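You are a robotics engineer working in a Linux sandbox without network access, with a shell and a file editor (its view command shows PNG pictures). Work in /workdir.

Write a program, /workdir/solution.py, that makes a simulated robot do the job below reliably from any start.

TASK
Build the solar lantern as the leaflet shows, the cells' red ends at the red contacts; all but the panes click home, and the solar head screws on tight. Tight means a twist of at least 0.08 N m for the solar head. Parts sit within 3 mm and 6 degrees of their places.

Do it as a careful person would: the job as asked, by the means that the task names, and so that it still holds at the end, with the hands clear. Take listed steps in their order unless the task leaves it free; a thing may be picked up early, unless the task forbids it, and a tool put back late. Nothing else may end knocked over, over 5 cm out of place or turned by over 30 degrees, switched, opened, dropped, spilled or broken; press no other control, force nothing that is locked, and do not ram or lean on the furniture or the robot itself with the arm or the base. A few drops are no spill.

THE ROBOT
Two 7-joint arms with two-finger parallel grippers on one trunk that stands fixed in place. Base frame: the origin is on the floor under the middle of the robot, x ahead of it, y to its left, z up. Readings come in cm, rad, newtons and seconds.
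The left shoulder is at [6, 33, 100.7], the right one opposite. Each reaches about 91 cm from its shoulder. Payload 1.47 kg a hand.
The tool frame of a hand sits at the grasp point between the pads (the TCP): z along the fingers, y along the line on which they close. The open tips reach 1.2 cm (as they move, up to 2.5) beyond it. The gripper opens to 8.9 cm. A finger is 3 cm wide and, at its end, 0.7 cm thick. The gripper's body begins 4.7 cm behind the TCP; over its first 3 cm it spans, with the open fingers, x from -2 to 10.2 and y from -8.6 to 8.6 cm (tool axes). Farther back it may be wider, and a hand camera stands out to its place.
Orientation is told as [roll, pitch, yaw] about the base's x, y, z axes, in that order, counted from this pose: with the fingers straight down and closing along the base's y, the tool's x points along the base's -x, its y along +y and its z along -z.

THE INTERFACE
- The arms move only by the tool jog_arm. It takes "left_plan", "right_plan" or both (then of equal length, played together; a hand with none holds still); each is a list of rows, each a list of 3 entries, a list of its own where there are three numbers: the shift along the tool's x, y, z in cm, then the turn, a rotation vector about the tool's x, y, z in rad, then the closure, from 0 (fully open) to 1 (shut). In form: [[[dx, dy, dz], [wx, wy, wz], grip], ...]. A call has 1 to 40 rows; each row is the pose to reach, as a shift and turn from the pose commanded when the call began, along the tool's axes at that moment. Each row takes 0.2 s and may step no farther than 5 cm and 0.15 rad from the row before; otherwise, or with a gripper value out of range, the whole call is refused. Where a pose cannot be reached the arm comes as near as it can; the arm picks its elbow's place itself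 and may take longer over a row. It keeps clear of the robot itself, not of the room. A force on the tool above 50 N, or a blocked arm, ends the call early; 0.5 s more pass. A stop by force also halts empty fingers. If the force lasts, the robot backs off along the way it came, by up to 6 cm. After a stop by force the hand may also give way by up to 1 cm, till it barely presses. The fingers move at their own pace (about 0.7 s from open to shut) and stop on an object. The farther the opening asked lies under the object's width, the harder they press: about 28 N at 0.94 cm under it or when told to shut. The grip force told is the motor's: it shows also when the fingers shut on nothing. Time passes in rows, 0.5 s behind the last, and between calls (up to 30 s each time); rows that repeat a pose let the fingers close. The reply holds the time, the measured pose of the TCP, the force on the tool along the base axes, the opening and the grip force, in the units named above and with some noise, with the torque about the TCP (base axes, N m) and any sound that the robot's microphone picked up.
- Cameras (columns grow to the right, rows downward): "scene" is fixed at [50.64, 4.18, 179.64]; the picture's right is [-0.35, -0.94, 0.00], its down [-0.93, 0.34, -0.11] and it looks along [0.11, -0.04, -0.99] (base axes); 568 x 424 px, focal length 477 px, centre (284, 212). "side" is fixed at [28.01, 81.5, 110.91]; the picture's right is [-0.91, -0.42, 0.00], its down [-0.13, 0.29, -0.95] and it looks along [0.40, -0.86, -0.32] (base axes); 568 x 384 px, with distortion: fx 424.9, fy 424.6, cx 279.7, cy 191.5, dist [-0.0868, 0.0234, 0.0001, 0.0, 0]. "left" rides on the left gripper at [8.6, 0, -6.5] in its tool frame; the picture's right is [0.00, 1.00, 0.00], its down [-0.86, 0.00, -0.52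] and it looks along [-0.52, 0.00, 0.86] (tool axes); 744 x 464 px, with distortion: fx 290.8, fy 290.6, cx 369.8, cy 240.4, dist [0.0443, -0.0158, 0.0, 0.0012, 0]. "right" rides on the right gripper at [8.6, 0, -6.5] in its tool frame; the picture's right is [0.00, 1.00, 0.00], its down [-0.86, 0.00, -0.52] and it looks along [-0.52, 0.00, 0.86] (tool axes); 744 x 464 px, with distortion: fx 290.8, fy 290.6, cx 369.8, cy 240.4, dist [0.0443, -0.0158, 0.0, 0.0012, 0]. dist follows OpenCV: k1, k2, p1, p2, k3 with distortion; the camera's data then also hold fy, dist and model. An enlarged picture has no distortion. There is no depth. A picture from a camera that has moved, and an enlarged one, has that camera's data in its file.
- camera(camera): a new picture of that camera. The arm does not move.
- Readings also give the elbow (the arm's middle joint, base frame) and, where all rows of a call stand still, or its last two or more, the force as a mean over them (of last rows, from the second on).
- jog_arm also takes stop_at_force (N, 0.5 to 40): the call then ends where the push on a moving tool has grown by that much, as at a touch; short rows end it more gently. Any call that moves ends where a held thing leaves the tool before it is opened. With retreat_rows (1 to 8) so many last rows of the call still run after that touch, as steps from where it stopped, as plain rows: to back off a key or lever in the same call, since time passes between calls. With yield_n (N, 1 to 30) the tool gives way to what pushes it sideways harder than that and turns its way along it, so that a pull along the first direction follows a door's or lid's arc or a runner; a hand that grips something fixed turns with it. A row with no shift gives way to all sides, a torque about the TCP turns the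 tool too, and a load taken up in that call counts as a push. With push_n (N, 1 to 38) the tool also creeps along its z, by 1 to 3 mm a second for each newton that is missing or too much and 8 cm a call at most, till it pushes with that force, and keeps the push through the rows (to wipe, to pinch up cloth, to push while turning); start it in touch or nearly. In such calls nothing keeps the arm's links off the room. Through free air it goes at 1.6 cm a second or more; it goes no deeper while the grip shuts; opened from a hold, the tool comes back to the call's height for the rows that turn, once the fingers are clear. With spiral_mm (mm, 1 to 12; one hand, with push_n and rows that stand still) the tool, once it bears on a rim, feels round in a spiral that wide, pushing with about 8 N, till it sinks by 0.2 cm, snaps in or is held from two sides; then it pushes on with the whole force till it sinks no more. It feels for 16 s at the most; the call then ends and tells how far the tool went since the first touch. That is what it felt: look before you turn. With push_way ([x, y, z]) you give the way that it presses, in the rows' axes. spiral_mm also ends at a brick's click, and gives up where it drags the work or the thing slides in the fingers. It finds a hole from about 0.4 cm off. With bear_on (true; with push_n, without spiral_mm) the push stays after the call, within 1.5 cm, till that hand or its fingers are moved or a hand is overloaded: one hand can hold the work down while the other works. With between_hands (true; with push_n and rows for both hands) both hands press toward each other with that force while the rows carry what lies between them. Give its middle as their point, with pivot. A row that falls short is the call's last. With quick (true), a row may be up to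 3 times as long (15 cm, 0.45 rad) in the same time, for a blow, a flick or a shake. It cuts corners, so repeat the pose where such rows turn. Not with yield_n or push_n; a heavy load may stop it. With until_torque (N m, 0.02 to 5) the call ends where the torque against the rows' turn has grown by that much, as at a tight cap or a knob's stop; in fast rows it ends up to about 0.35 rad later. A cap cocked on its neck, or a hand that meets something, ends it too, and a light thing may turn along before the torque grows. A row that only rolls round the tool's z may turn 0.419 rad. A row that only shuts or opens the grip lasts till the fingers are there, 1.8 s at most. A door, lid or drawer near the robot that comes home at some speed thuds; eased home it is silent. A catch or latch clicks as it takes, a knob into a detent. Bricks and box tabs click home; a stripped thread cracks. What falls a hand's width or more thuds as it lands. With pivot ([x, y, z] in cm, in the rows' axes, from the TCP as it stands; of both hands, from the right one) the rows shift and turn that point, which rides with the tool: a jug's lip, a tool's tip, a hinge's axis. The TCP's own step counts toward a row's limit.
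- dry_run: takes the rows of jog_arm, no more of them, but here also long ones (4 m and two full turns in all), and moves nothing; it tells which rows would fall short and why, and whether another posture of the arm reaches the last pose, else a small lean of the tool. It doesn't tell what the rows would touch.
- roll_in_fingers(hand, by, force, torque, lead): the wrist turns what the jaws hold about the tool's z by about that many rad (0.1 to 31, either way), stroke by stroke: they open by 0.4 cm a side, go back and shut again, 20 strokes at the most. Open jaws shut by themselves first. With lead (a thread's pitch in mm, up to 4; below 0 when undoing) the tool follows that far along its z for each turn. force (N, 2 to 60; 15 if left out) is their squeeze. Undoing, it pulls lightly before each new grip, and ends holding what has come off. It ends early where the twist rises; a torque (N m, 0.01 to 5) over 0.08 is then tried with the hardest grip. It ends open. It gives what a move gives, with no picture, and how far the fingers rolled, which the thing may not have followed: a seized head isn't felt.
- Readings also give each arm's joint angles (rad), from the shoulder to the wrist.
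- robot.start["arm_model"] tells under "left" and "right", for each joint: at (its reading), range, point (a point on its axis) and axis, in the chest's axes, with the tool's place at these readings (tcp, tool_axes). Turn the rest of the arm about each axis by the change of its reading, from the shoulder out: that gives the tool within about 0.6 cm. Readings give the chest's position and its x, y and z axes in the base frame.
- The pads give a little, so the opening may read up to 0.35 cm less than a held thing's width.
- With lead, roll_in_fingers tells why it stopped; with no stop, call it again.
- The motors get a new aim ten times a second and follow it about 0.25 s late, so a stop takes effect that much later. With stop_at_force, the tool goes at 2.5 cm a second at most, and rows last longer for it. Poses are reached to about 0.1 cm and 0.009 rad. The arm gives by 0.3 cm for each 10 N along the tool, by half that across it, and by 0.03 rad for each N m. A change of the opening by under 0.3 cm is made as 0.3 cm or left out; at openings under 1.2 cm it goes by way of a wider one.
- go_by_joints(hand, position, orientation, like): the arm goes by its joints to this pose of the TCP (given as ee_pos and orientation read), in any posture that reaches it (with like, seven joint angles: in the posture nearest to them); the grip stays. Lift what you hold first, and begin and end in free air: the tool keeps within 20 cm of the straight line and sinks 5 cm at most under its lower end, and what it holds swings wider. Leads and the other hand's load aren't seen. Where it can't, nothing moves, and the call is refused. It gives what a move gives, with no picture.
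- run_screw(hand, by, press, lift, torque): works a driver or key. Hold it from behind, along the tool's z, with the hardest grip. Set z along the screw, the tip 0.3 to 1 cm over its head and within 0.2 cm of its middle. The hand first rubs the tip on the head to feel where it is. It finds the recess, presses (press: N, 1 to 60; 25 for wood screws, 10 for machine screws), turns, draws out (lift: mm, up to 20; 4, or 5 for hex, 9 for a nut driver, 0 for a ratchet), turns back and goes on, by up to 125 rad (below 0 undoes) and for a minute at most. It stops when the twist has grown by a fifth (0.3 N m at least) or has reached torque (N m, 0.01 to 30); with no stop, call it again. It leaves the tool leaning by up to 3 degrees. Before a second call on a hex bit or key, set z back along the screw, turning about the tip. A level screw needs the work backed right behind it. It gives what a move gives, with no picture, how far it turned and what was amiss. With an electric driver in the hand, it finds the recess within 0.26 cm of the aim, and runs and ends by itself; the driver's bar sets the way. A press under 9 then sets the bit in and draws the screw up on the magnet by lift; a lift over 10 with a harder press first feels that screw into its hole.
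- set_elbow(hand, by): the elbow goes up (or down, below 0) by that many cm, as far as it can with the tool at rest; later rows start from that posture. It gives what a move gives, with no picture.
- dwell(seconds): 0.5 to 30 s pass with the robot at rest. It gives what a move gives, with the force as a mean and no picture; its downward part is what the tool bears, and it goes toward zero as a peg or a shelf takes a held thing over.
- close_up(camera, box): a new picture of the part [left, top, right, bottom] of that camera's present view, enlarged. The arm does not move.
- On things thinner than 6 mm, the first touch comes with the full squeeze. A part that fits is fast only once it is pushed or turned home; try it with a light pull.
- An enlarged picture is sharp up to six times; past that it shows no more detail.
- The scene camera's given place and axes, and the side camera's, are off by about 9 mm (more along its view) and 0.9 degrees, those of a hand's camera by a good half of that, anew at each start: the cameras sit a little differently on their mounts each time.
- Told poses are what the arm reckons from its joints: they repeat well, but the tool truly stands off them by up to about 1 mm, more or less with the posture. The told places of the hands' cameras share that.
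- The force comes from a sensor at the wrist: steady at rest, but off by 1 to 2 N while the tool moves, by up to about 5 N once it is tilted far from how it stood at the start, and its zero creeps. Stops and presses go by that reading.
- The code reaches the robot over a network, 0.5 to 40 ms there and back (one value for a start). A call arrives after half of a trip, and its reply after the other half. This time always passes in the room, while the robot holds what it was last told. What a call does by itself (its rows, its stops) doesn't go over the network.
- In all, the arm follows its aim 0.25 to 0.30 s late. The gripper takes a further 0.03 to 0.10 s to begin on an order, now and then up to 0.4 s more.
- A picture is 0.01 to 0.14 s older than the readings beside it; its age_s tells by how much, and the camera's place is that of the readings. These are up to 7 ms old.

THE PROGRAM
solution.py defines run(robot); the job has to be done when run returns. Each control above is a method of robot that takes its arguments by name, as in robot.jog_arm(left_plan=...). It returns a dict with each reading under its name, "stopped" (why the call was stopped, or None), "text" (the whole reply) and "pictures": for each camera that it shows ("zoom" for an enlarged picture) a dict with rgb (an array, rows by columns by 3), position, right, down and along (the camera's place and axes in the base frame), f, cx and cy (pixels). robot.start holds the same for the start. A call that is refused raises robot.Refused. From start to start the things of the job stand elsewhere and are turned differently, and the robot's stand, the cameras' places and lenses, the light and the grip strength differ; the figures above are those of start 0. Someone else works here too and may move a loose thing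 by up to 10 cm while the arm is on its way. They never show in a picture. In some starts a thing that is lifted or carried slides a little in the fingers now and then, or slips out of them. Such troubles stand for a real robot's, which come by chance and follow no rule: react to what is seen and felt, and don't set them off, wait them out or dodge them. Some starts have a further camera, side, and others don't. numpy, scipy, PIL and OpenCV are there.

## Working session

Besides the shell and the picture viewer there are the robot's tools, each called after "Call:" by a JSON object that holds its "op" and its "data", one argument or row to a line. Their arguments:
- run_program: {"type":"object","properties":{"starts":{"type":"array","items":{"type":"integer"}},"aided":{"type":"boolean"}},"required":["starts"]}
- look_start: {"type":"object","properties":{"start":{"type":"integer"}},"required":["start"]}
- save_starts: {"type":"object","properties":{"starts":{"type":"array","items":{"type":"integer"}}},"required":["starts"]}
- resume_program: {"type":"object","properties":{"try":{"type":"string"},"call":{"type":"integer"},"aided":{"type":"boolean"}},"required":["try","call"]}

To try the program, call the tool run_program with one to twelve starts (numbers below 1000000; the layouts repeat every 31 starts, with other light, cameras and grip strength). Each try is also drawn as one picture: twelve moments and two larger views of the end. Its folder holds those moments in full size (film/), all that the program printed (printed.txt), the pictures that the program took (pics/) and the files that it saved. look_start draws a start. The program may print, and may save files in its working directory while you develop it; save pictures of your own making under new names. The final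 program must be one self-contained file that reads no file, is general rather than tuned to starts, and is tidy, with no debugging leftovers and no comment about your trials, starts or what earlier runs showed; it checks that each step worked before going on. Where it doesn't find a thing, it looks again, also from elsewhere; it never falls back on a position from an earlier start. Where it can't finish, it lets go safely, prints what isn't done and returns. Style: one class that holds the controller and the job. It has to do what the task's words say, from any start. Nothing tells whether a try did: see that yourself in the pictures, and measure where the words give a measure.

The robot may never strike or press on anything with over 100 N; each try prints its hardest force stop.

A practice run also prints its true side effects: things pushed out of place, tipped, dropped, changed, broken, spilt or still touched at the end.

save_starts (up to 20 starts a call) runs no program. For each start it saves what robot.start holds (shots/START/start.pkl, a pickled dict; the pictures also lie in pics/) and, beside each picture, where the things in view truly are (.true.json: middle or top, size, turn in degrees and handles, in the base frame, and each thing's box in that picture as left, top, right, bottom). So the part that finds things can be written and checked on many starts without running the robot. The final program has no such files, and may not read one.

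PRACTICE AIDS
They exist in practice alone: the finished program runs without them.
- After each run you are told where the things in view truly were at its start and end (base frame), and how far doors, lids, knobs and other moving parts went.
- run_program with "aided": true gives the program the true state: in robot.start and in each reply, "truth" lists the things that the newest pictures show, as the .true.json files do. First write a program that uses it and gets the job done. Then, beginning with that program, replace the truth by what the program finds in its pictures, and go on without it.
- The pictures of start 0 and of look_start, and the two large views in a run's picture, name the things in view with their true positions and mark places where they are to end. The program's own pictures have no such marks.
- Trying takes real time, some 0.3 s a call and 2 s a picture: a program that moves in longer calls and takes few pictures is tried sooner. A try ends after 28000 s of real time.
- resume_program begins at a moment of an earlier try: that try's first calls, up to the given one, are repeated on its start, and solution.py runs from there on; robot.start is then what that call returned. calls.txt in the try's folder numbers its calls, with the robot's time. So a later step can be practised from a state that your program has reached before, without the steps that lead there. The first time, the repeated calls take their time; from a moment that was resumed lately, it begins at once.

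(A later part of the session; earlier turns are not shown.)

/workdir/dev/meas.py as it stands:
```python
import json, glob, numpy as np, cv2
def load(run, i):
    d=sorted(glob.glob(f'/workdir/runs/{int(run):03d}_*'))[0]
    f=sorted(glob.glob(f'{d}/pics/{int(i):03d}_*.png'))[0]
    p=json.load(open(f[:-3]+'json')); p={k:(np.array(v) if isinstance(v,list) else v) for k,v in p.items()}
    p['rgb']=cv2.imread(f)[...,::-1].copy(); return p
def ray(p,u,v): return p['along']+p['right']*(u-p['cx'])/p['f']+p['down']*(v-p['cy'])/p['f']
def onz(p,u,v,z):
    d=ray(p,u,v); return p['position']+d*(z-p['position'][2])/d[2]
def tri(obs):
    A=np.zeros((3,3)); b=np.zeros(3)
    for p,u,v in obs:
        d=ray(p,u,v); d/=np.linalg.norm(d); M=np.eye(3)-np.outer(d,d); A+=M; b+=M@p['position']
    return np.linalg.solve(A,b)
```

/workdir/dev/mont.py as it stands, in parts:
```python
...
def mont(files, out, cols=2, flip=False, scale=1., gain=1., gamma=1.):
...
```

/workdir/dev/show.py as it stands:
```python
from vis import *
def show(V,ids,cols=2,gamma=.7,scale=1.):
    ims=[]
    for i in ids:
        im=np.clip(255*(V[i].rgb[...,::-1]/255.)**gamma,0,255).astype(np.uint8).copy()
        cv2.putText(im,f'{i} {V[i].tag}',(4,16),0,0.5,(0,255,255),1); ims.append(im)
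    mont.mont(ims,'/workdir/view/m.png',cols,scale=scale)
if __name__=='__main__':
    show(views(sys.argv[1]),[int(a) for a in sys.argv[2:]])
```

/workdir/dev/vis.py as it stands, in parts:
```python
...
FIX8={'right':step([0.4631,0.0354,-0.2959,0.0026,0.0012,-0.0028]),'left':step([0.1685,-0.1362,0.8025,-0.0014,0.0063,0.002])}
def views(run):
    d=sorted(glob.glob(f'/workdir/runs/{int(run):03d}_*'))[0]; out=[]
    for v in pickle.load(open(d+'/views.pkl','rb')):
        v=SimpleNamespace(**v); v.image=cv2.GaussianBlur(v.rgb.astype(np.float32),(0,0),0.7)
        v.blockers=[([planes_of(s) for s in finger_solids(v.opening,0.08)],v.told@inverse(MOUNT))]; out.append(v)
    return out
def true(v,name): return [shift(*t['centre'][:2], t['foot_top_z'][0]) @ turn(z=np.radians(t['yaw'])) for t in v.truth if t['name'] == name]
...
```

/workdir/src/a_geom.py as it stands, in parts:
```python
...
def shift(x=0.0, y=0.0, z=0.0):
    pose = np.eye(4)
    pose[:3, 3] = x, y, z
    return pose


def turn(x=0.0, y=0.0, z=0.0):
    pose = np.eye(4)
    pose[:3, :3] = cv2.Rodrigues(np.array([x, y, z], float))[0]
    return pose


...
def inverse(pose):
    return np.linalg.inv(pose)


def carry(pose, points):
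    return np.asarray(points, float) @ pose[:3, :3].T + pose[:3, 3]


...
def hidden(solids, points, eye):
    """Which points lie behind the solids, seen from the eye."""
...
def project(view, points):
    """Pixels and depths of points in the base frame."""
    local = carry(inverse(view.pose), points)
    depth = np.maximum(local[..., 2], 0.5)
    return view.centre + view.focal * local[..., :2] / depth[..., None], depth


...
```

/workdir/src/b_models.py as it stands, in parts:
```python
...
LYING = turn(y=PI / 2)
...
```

View /workdir/start0/pics/000_scene.png

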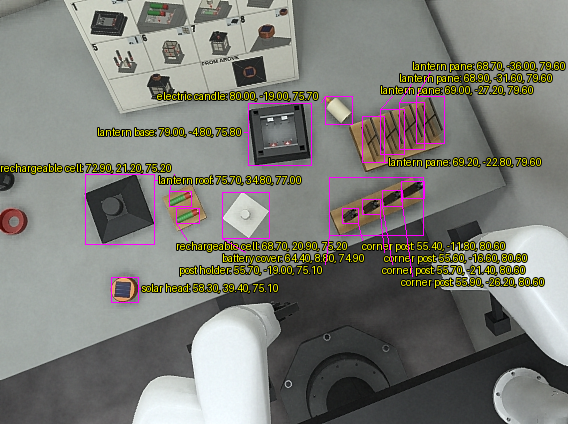

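```bash
cd /workdir && cat mont.py && python3 - <<'E'
import sys; sys.path.insert(0,'dev')
import re
s=open('dev/vis.py').read()
s=s.replace("""def views(run):
    d=sorted(glob.glob(f'/workdir/runs/{int(run):03d}_*'))[0]; out=[]""","""def views(run):
    run=str(run); d=sorted(glob.glob(f'/workdir/runs/{int(run.split("_")[0]):03d}_'+('start'+run.split('_')[1] if '_' in run else '*')))[0]; out=[]""")
open('dev/vis.py','w').write(s)
E
python3 dev/show.py 11_31 0 1 2 3 && python3 - <<'E'
import sys; sys.path.insert(0,'/workdir/dev')
from vis import *
V=views('11_31')
for t in V[3].truth: print({k:v for k,v in t.items() if k not in ('box',)})
print([ (v.tag,v.hand,v.focal,v.centre) for v in V])
E
```

```text
import sys, cv2, numpy as np
def mont(files, out, cols=2, flip=False, scale=1., gain=1., gamma=1.):
    ims=[]
    for f in files:
        im=cv2.imread(f) if isinstance(f,str) else f
        if flip: im=im[::-1,::-1].copy()
        if gamma!=1 or gain!=1: im=np.clip(255*(im/255.*gain)**gamma,0,255).astype(np.uint8)
        im=cv2.resize(im,(int(744*scale),int(464*scale)),interpolation=cv2.INTER_AREA if scale<1 else cv2.INTER_CUBIC)
        if isinstance(f,str): cv2.putText(im,f.split('/')[-1][:-4],(4,16),0,0.5,(0,255,255),1)
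        ims.append(im)
    while len(ims)%cols: ims.append(np.zeros_like(ims[0]))
    cv2.imwrite(out,np.vstack([np.hstack(ims[i:i+cols]) for i in range(0,len(ims),cols)]))
if __name__=='__main__':
    import argparse, glob
    a=argparse.ArgumentParser(); a.add_argument('run'); a.add_argument('ids',nargs='+'); a.add_argument('-c',type=int,default=2); a.add_argument('-f',action='store_true'); a.add_argument('-s',type=float,default=1); a.add_argument('-g',type=float,default=1); a.add_argument('-o',default='view/m.png')
    a=a.parse_args()
    d=sorted(glob.glob(f'runs/{int(a.run):03d}_*'))[0]
    mont([sorted(glob.glob(f'{d}/pics/{int(i):03d}_*.png'))[0] for i in a.ids],a.o,a.c,a.f,a.s,gamma=a.g)
{'name': 'lantern base', 'centre': [79.0, -4.8, 75.8], 'size': [12.8, 12.8, 3.6], 'yaw': 166.0, 'tilt': 0, 'foot_top_z': [74.0, 77.6]}
{'name': 'lantern pane', 'centre': [69.2, -22.8, 79.6], 'size': [8.2, 0.3, 10.2], 'yaw': -2.0, 'tilt': 2, 'foot_top_z': [74.5, 84.7]}
{'name': 'lantern pane', 'centre': [69.0, -27.2, 79.6], 'size': [8.2, 0.3, 10.2], 'yaw': -2.0, 'tilt': 2, 'foot_top_z': [74.5, 84.7]}
{'name': 'lantern pane', 'centre': [68.9, -31.6, 79.6], 'size': [8.2, 0.3, 10.2], 'yaw': -2.0, 'tilt': 2, 'foot_top_z': [74.5, 84.7]}
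{'name': 'lantern pane', 'centre': [68.7, -36.0, 79.6], 'size': [8.2, 0.3, 10.2], 'yaw': -2.0, 'tilt': 2, 'foot_top_z': [74.5, 84.7]}
{'name': 'rechargeable cell', 'centre': [68.7, 20.9, 75.2], 'size': [5.0, 1.4, 1.4], 'yaw': -86.0, 'tilt': 0, 'foot_top_z': [74.5, 75.9]}
{'name': 'rechargeable cell', 'centre': [72.9, 21.2, 75.2], 'size': [5.0, 1.4, 1.4], 'yaw': -86.0, 'tilt': 0, 'foot_top_z': [74.5, 75.9]}
{'name': 'battery cover', 'centre': [64.4, 8.8, 74.9], 'size': [7.5, 7.5, 1.9], 'yaw': -57.0, 'tilt': 0, 'foot_top_z': [74.0, 75.9]}
{'name': 'electric candle', 'centre': [80.0, -19.0, 75.7], 'size': [3.4, 3.4, 7.1], 'yaw': 23.0, 'tilt': 90, 'foot_top_z': [74.0, 77.4]}
{'name': 'corner post', 'centre': [55.4, -11.8, 80.6], 'size': [1.6, 1.6, 12.1], 'yaw': -88.0, 'tilt': 0, 'foot_top_z': [74.6, 86.7]}
{'name': 'corner post', 'centre': [55.6, -16.6, 80.6], 'size': [1.6, 1.6, 12.1], 'yaw': -88.0, 'tilt': 0, 'foot_top_z': [74.6, 86.7]}
{'name': 'corner post', 'centre': [55.7, -21.4, 80.6], 'size': [1.6, 1.6, 12.1], 'yaw': -88.0, 'tilt': 0, 'foot_top_z': [74.6, 86.7]}
{'name': 'corner post', 'centre': [55.9, -26.2, 80.6], 'size': [1.6, 1.6, 12.1], 'yaw': -88.0, 'tilt': 0, 'foot_top_z': [74.6, 86.7]}
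{'name': 'lantern roof', 'centre': [75.7, 34.8, 77.0], 'size': [12.0, 12.0, 6.0], 'yaw': -89.0, 'tilt': 0, 'foot_top_z': [74.0, 80.0]}
{'name': 'solar head', 'centre': [58.3, 39.4, 75.1], 'size': [5.4, 5.4, 2.2], 'yaw': 155.0, 'tilt': 0, 'foot_top_z': [74.0, 76.2]}
{'name': 'pane holder', 'centre': [69.0, -29.2, 75.2], 'size': [18.0, 11.0, 2.4], 'yaw': -92.0, 'tilt': 0, 'foot_top_z': [74.0, 76.4]}
[('near', 'left', 294.6, array([371.6, 239.5])), ('near', 'right', 294.6, array([371.6, 239.5])), ('far', 'left', 294.6, array([371.6, 239.5])), ('far', 'right', 294.6, array([371.6, 239.5])), ('cal', 'left', 822.2, array([374.7, 315.9])), ('cal', 'left', 853.0, array([374.8, 313.5])), ('cal', 'left', 853.0, array([371.9, 319.2])), ('cal', 'right', 827.3, array([370.5, 312.3])), ('cal', 'right', 842.8, array([366.3, 318.1])), ('cal', 'right', 842.3, array([371.9, 315.3]))]
```

View /workdir/view/m.png

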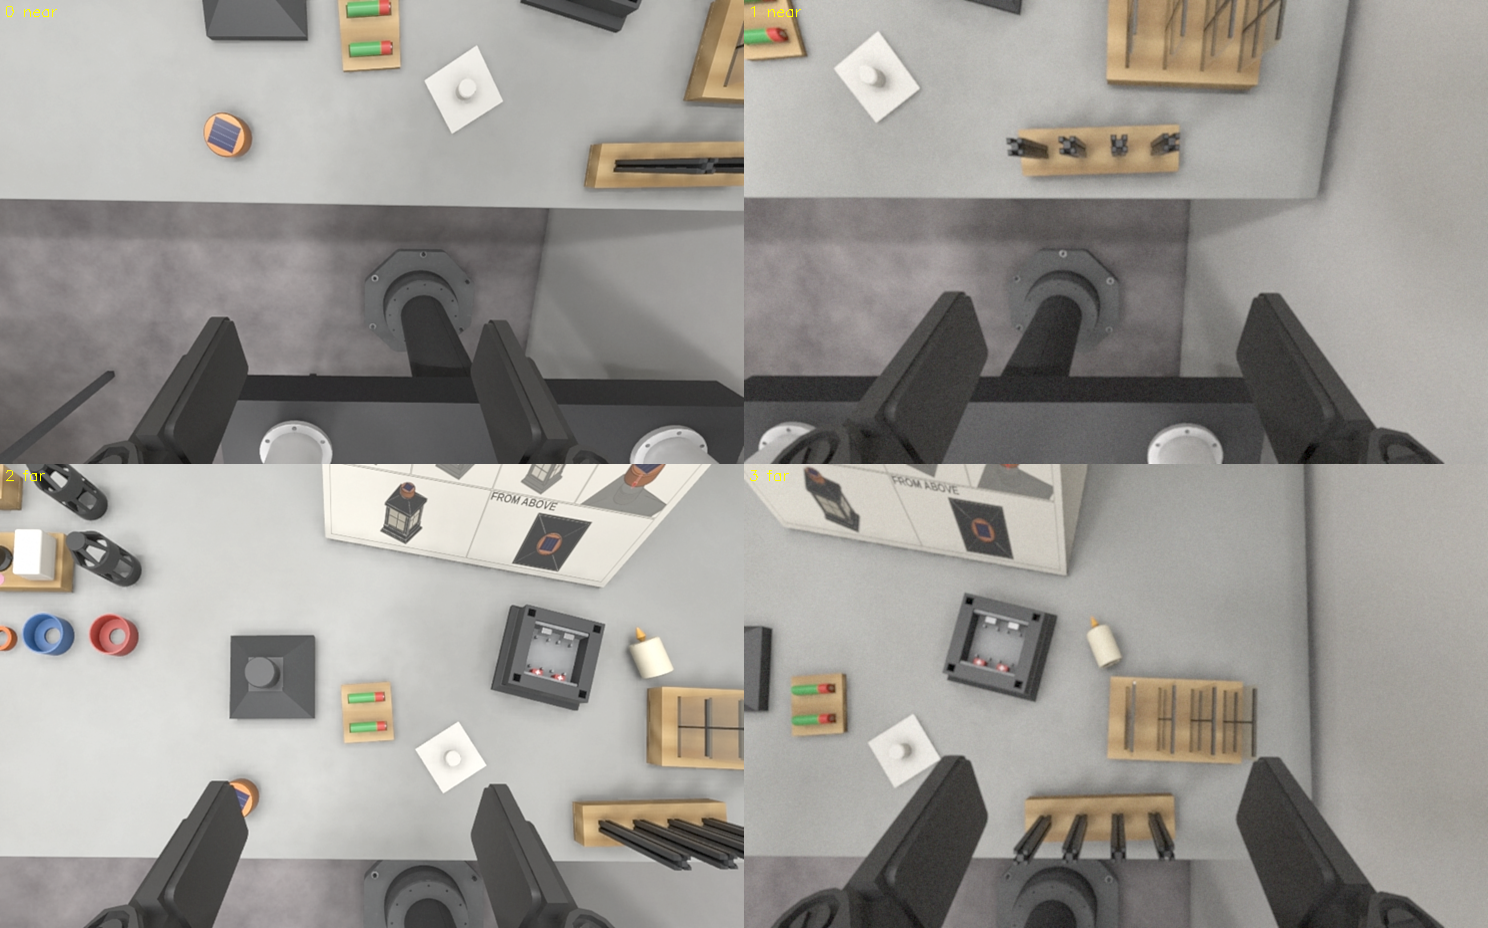

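```bash
cd /workdir && python3 - <<'E'
import sys; sys.path.insert(0,'/workdir/dev')
from vis import *
st=pickle.load(open('shots/0/start.pkl','rb'))
m=st['arm_model']['right']
for k in m: print(k,np.array(m[k]).round(2).tolist())
for s in range(31):
    T=json.load(open(glob.glob(f'shots/{s}/pics/*scene.true.json')[0]))
    T=T if isinstance(T,list) else T.get('things',T)
    o=[]
    for n,a in (('lantern base','B'),('battery cover','cv'),('electric candle','cd'),('post holder','H'),('pane holder','R'),('leaflet','L')):
        for t in T:
            if t['name']==n: o.append(f"{a}({t['centre'][0]:.0f},{t['centre'][1]:.0f},{t['yaw']:.0f})"+(str(t['size']) if a=='L' and s<8 else ''))
    print(s,*o)
E
head -30 runs/011_start31/calls.txt | cut -c1-150
```

```text
at [0.48, -0.36, -0.12, 2.21, -0.04, 1.29, -2.77]
range [[-3.05, 3.05], [-2.02, 2.06], [-3.05, 3.05], [-0.05, 3.16], [-3.05, 3.05], [-1.66, 3.11], [-3.05, 3.05]]
point [[6.0, -33.0, 0.0], [6.0, -33.0, 0.0], [-3.17, -37.73, 27.42], [1.46, -36.06, 29.26], [34.21, -23.58, 27.16], [34.21, -23.58, 27.16], [41.28, -20.8, 17.46]]
axis [[0.0, 0.0, 1.0], [-0.46, 0.89, 0.0], [-0.31, -0.16, 0.94], [-0.35, 0.93, 0.04], [0.89, 0.35, -0.28], [-0.37, 0.93, 0.0], [-0.0, 0.0, -1.0]]
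1 4.1 s go_by_joints
2 4.1 s close_up
3 8.4 s go_by_joints
4 8.4 s close_up
5 9.7 s go_by_joints
6 9.7 s close_up
7 11.4 s go_by_joints
8 12.7 s go_by_joints
9 12.7 s close_up
10 14.4 s go_by_joints
11 16.5 s go_by_joints
12 16.5 s close_up
13 19.3 s go_by_joints
14 19.3 s close_up
15 24.0 s go_by_joints
16 24.0 s close_up
17 26.9 s go_by_joints
18 28.7 s go_by_joints
19 28.7 s close_up
20 31.4 s go_by_joints
21 31.4 s close_up
22 36.0 s go_by_joints
23 36.0 s close_up
24 38.9 s go_by_jointsTraceback (most recent call last):
  File "<stdin>", line 5, in <module>
numpy._core._exceptions._UFuncOutputCastingError: Cannot cast ufunc 'multiply' output from dtype('float64') to dtype('bool') with casting rule 'same_kind'
```

```bash
cd /workdir && python3 - <<'E'
import sys; sys.path.insert(0,'/workdir/dev')
from vis import *
import mont
ims=[]
for s in range(32,43):
    V=views(f'11_{s}'); ims.append(V[3].rgb[...,::-1].copy())
ims.append(V[2].rgb[...,::-1].copy())
mont.mont(ims,'view/m.png',3,scale=0.66)
E
```

```text
(no output)
```

View /workdir/view/m.png

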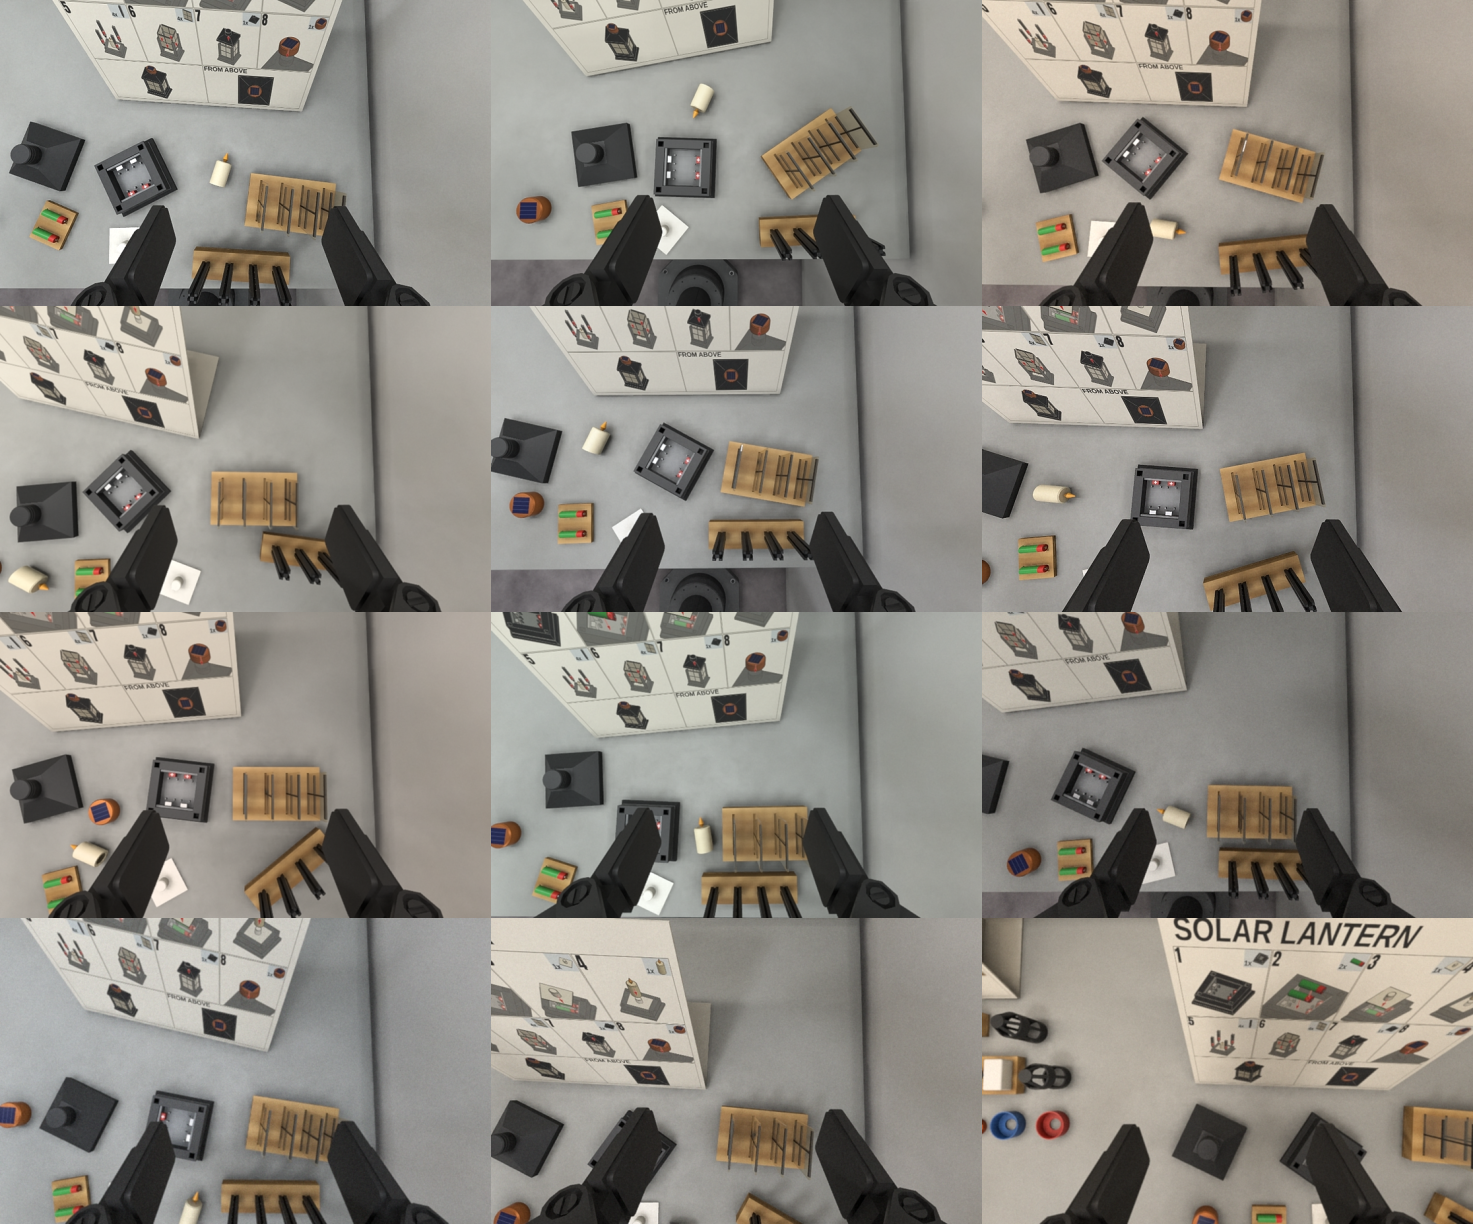

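```bash
cd /workdir && cat > dev/layouts.py <<'E'
import json, glob, pickle
import numpy as np
def layout(s):
    out={}
    for f in glob.glob(f'/workdir/shots/{s}/pics/*.true.json'):
        T=json.load(open(f)); T=T if isinstance(T,list) else T.get('things',T)
        for t in T:
            out[(t['name'],tuple(t['centre']))]=t
    return list(out.values())
if __name__=='__main__':
  for s in range(31):
    T=layout(s); o=[]
    for n,a in (('lantern base','B'),('battery cover','cv'),('electric candle','cd'),('post holder','H'),('pane holder','R'),('leaflet','L')):
        for t in T:
            if t['name']==n: o.append(f"{a}({t['centre'][0]:.0f},{t['centre'][1]:.0f},{t['yaw']:.0f})"+(str(t['size']) if a=='L' and s<10 else ''))
    print(s,*o)
E
python3 dev/layouts.py
```

```text
0 B(79,-5,166) cv(64,9,-57) cd(80,-19,23) H(56,-19,-88)
1 B(68,3,-153) cv(54,5,92) cd(70,-16,-18) H(50,-20,-94)
2 B(69,-10,-92) cv(56,-6,141) cd(83,-13,156) H(56,-36,-88)
3 B(72,-3,-128) cv(54,4,-93) cd(57,-9,-99) H(52,-30,-84)
4 B(66,5,-136) cv(46,-6,-20) cd(47,24,-116) H(53,-34,-98)
5 B(73,-7,-119) cv(58,1,33) cd(78,9,-25) H(57,-25,-90)
6 B(65,-8,-4) cv(47,5,-77) cd(66,14,-95) H(48,-26,-74)
7 B(68,-7,-7) cv(48,-3,118) cd(55,12,67) H(51,-30,-52)
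8 B(58,-2,-93) cv(45,-2,65) cd(58,-14,9) H(47,-24,-89)
9 B(68,8,-25) cv(51,-5,-77) cd(62,-9,69) H(51,-29,-92)
10 B(62,-6,79) cv(45,6,167) cd(45,-10,-18)
11 B(55,1,55) cv(41,-1,-89) cd(39,-10,-97)
12 B(52,-9,-12) cv(36,-0,-2) cd(56,5,-51) H(36,-29,-90)
13 B(67,-6,-46) cv(68,37,64) cd(54,-4,78)
14 B(69,-6,61) cv(54,0,19) cd(68,7,176) H(51,-23,-85)
15 B(68,2,108) cv(53,5,-176) cd(50,-11,175)
16 B(71,-6,-90) cv(57,-10,144) cd(80,-18,-97) H(61,-34,-98)
17 B(69,3,-1) cv(53,-3,163) cd(69,-9,-127) H(51,-28,-84)
18 B(76,-2,-131) cv(57,-5,-65) cd(69,-42,-69) H(56,-30,-84)
19 B(74,-0,82) cv(58,-6,-166) cd(57,0,-41)
20 B(71,8,123) cv(52,-3,154) cd(74,-11,-109)
21 B(74,0,-99) cv(57,-11,-169) cd(82,-14,-96) H(56,-28,-93)
22 B(58,2,-170) cv(43,0,-62) cd(41,-11,27)
23 B(69,0,106) cv(54,-7,-168) cd(76,-16,-143) H(58,-28,-93)
24 B(65,3,-94) cv(45,0,150) cd(54,-5,84)
25 B(66,-3,155) cv(63,30,159) cd(80,8,122)
26 B(64,-4,-96) cv(49,-10,107) cd(68,-20,0)
27 B(64,2,-68) cv(46,8,-147) cd(66,-13,180) H(50,-30,-107)
28 B(69,-8,-171) cv(55,-1,12) cd(44,-3,-101)
29 B(79,4,-61) cv(63,-1,-111) cd(80,-15,-61)
30 B(68,-1,-86) cv(52,-4,0) cd(50,-40,5)
```

```bash
cd /workdir && python3 - <<'E'
import sys; sys.path.insert(0,'/workdir/dev')
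from vis import *
names=set()
for s in range(31,43):
    V=views(f'11_{s}')
    for v in V:
        for t in v.truth:
            names.add(t['name'])
    L=[t for v in V for t in v.truth if t['name']=='leaflet']
    print(s,[(t['centre'],t['size'],t['yaw'],t['tilt'],t['foot_top_z']) for t in L[:1]], V[0].told[:3,3], V[2].told[:3,3])
print(names)
V=views('11_42')
cv2.imwrite('view/m.png',np.hstack([V[2].rgb[...,::-1],V[3].rgb[...,::-1]]))
E
```

```text
31 [([102.6, 5.3, 87.3], [42.0, 19.3, 26.5], -100.0, 0, [74.0, 100.5])] [ 54.25  21.06 115.68] [ 69.51  21.08 117.1 ]
32 [([94.1, -13.2, 87.3], [42.0, 19.3, 26.5], -94.0, 0, [74.0, 100.5])] [ 54.35  20.88 115.71] [ 69.51  20.96 117.2 ]
33 [] [ 54.25  21.06 115.59] [ 69.49  21.02 117.09]
34 [([93.5, -4.4, 87.3], [42.0, 19.3, 26.5], -91.0, 0, [74.0, 100.5])] [ 54.4   21.07 115.67] [ 69.52  20.98 117.12]
35 [([91.5, 8.1, 87.3], [42.0, 19.3, 26.5], -103.0, 0, [74.0, 100.5])] [ 54.22  21.02 115.67] [ 69.46  21.09 117.21]
36 [([97.6, -10.0, 87.3], [42.0, 19.3, 26.5], -90.0, 0, [74.0, 100.5])] [ 54.25  21.12 115.71] [ 69.52  21.04 117.11]
37 [([90.0, 5.2, 87.3], [42.0, 19.3, 26.5], -92.0, 0, [74.0, 100.5])] [ 54.34  20.96 115.65] [ 69.5   20.91 117.23]
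38 [([91.6, 1.5, 87.3], [42.0, 19.3, 26.5], -86.0, 0, [74.0, 100.5])] [ 54.27  20.97 115.78] [ 69.5   20.92 117.13]
39 [] [ 54.21  21.05 115.7 ] [ 69.47  20.94 117.21]
40 [] [ 54.26  21.09 115.67] [ 69.47  21.06 117.16]
41 [] [ 54.26  20.89 115.68] [ 69.46  20.97 117.15]
42 [([78.9, 6.4, 87.3], [42.0, 19.3, 26.5], -92.0, 0, [74.0, 100.5])] [ 54.36  20.95 115.69] [ 69.44  20.93 117.2 ]
{'solar head', 'rechargeable cell', 'post holder', 'leaflet', 'battery cover', 'lantern base', 'lantern pane', 'lantern roof', 'cell rest', 'corner post', 'pane holder', 'electric candle'}
```

View /workdir/view/m.png

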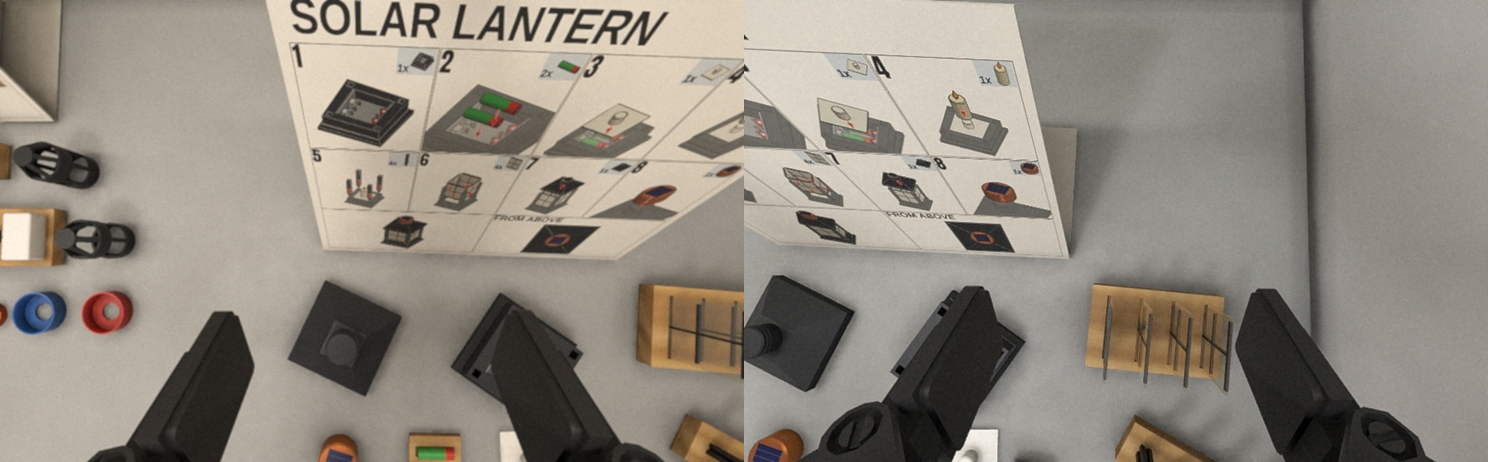

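```bash
cd /workdir && cat > dev/col.py <<'E'
import sys; sys.path.insert(0,'/workdir/dev')
from vis import *
def tints(v):
    L=np.log(v.image+4)
    return np.dstack([L.mean(2),L[...,0]-L[...,2],L[...,1]-(L[...,0]+L[...,2])/2])
def tpose(t):
    P=shift(*t['centre'][:2], t['foot_top_z'][0]) @ turn(z=np.radians(t['yaw']))
    if t['name']=='rechargeable cell': P=shift(*t['centre'])@turn(z=np.radians(t['yaw']))@LYING
    if t['name']=='electric candle': P=shift(*t['centre'])@turn(z=np.radians(t['yaw']))@LYING@shift(z=-3.55)
    return P
def alltruth(V):
    o={}
    for v in V:
        for t in v.truth: o[(t['name'],tuple(t['centre']))]=t
    return list(o.values())
if __name__=='__main__':
  PR={'lantern base':{'dark':[(4.7,0,3.6),(0,4.7,3.6),(-4.7,0,3.6),(0,-4.7,3.6)],'floor':[(0,0,1.6)],'red':[(2.9,1.6,2.8),(2.9,-1.6,2.8)],'contact':[(-2.9,1.6,2.8),(-2.9,-1.6,2.8)]},
   'lantern roof':{'roof':[(4,0,2.6),(0,4,2.6),(-4,0,2.6),(0,-4,2.6)]},'battery cover':{'cover':[(2.5,2.5,.3),(-2.5,2.5,.3),(2.5,-2.5,.3),(-2.5,-2.5,.3)]},
   'electric candle':{'candle':[(-1.7,0,1.5),(-1.7,0,3.5)],'flame':[(-.5,0,5.8)]},'solar head':{'blue':[(0,0,2.2)],'orange':[(2.2,0,2.2),(0,2.2,2.2),(-2.2,0,2.2),(0,-2.2,2.2)]},
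   'rechargeable cell':{'green':[(-.7,0,-1),(-.7,0,0)],'cellred':[(-.7,0,1.8)]},'pane holder':{'tan':[(0,4.5,2.6),(0,-4.5,2.6),(5,4.8,2.6),(-5,4.8,2.6)]},'post holder':{'tan2':[(0,0,2.2),(5,2,2.2),(-5,-2,2.2)]},'leaflet':{'paper':[(x,-9.65+19.3*s,26.5*s) for x in (-19,19,0) for s in (.03,.1)]}}
  S={}
  for s in range(31,43):
    V=views(f'11_{s}'); T=alltruth(V); o=[]
    for v in V[:5]+V[7:8]:
        F=tints(v); g=np.array([(x,y,74) for x in range(45,80) for y in range(-42,45)],float)
        px,_=project(v,g); ok=(px>2).all(1)&(px<(740,460)).all(1)
        for so,pl in v.blockers: ok&=~hidden(so,carry(inverse(pl),g),carry(inverse(pl),v.pose[:3,3]))
        vals=F[px[ok,1].astype(int),px[ok,0].astype(int)]; tab=np.median(vals,0); o.append(tab)
        if v.tag=='cal': continue
        for t in T:
            for n,pts in PR.get(t['name'],{}).items():
                p=carry(tpose(t),pts); px,_=project(v,p); ok=(px>2).all(1)&(px<(740,460)).all(1)
                for so,pl in v.blockers: ok&=~hidden(so,carry(inverse(pl),p),carry(inverse(pl),v.pose[:3,3]))
                S.setdefault(n,[]).extend(F[px[ok,1].round().astype(int),px[ok,0].round().astype(int)]-tab)
    o=np.array(o); print(s,o[[0,2,4,1,3,5],0].round(2),o[[0,2,4,1,3,5],1].round(2))
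  for n,a in S.items(): print(n,len(a),*[np.percentile(np.array(a)[:,k],[15,50,85]).round(2) for k in range(3)])
E
python3 dev/col.py
```

```text
31 [5.04 5.1  5.03 5.   4.87 5.05] [0.03 0.03 0.03 0.05 0.05 0.04]
32 [5.11 5.01 5.04 5.01 5.07 5.17] [ 0.    0.   -0.    0.01  0.01  0.  ]
33 [5.12 5.09 4.98 5.03 5.   5.1 ] [0.04 0.03 0.03 0.02 0.02 0.02]
34 [4.85 4.87 4.73 4.94 5.03 4.92] [-0.09 -0.09 -0.1   0.11  0.11  0.11]
35 [5.17 5.13 5.02 4.94 5.08 5.14] [0.01 0.01 0.01 0.05 0.05 0.05]
36 [5.01 4.98 4.99 4.96 4.93 5.03] [0.08 0.09 0.09 0.01 0.01 0.  ]
37 [5.07 5.   5.02 5.02 4.99 5.03] [0.07 0.07 0.07 0.05 0.04 0.04]
38 [5.11 5.06 5.   5.06 5.02 5.05] [-0.01 -0.01 -0.01  0.08  0.08  0.08]
39 [5.07 5.07 4.93 4.94 5.09 5.04] [-0. -0. -0.  0.  0. -0.]
40 [4.9  4.95 4.93 4.97 4.88 4.98] [-0.04 -0.03 -0.03  0.05  0.05  0.04]
41 [5.07 5.06 4.94 5.09 5.05 5.14] [-0.02 -0.02 -0.02 -0.02 -0.02 -0.02]
42 [5.1  4.99 4.93 5.04 5.01 5.  ] [0.12 0.13 0.12 0.05 0.05 0.04]
dark 154 [-0.83 -0.6  -0.45] [-0.05 -0.04 -0.03] [-0.02 -0.01 -0.01]
floor 42 [-0.11 -0.02  0.06] [-0.05 -0.04 -0.04] [-0.01 -0.01 -0.01]
red 82 [-0.64 -0.24  0.05] [0.   0.21 0.52] [-0.27 -0.12 -0.03]
contact 77 [-0.46 -0.12  0.49] [-0.05 -0.04 -0.02] [-0.02 -0.01 -0.01]
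green 169 [-0.57 -0.36 -0.18] [-0.08  0.    0.47] [0.12 0.58 0.66]
cellred 85 [-0.7  -0.41 -0.2 ] [0.52 1.02 1.2 ] [-0.47 -0.29  0.07]
cover 137 [0.36 0.42 0.49] [0.01 0.02 0.03] [-0.01 -0.    0.  ]
candle 78 [0.1  0.39 0.46] [0.09 0.14 0.16] [0.02 0.03 0.04]
flame 38 [-0.32 -0.06  0.05] [0.01 0.48 1.  ] [0.   0.05 0.2 ]
roof 140 [-1.06 -0.95 -0.74] [-0.05 -0.04 -0.02] [-0.02 -0.01 -0.  ]
blue 30 [-0.9  -0.5  -0.08] [-0.6  -0.35 -0.15] [-0.22 -0.13 -0.07]
orange 127 [-0.44 -0.04  0.15] [0.03 0.64 0.88] [-0.07 -0.    0.04]
tan2 101 [-1.02 -0.37 -0.2 ] [0.28 0.58 0.66] [0.02 0.07 0.08]
tan 118 [-0.31 -0.13 -0.05] [0.45 0.55 0.6 ] [0.04 0.07 0.08]
paper 105 [0.05 0.21 0.3 ] [0.04 0.05 0.06] [0.   0.01 0.01]
```

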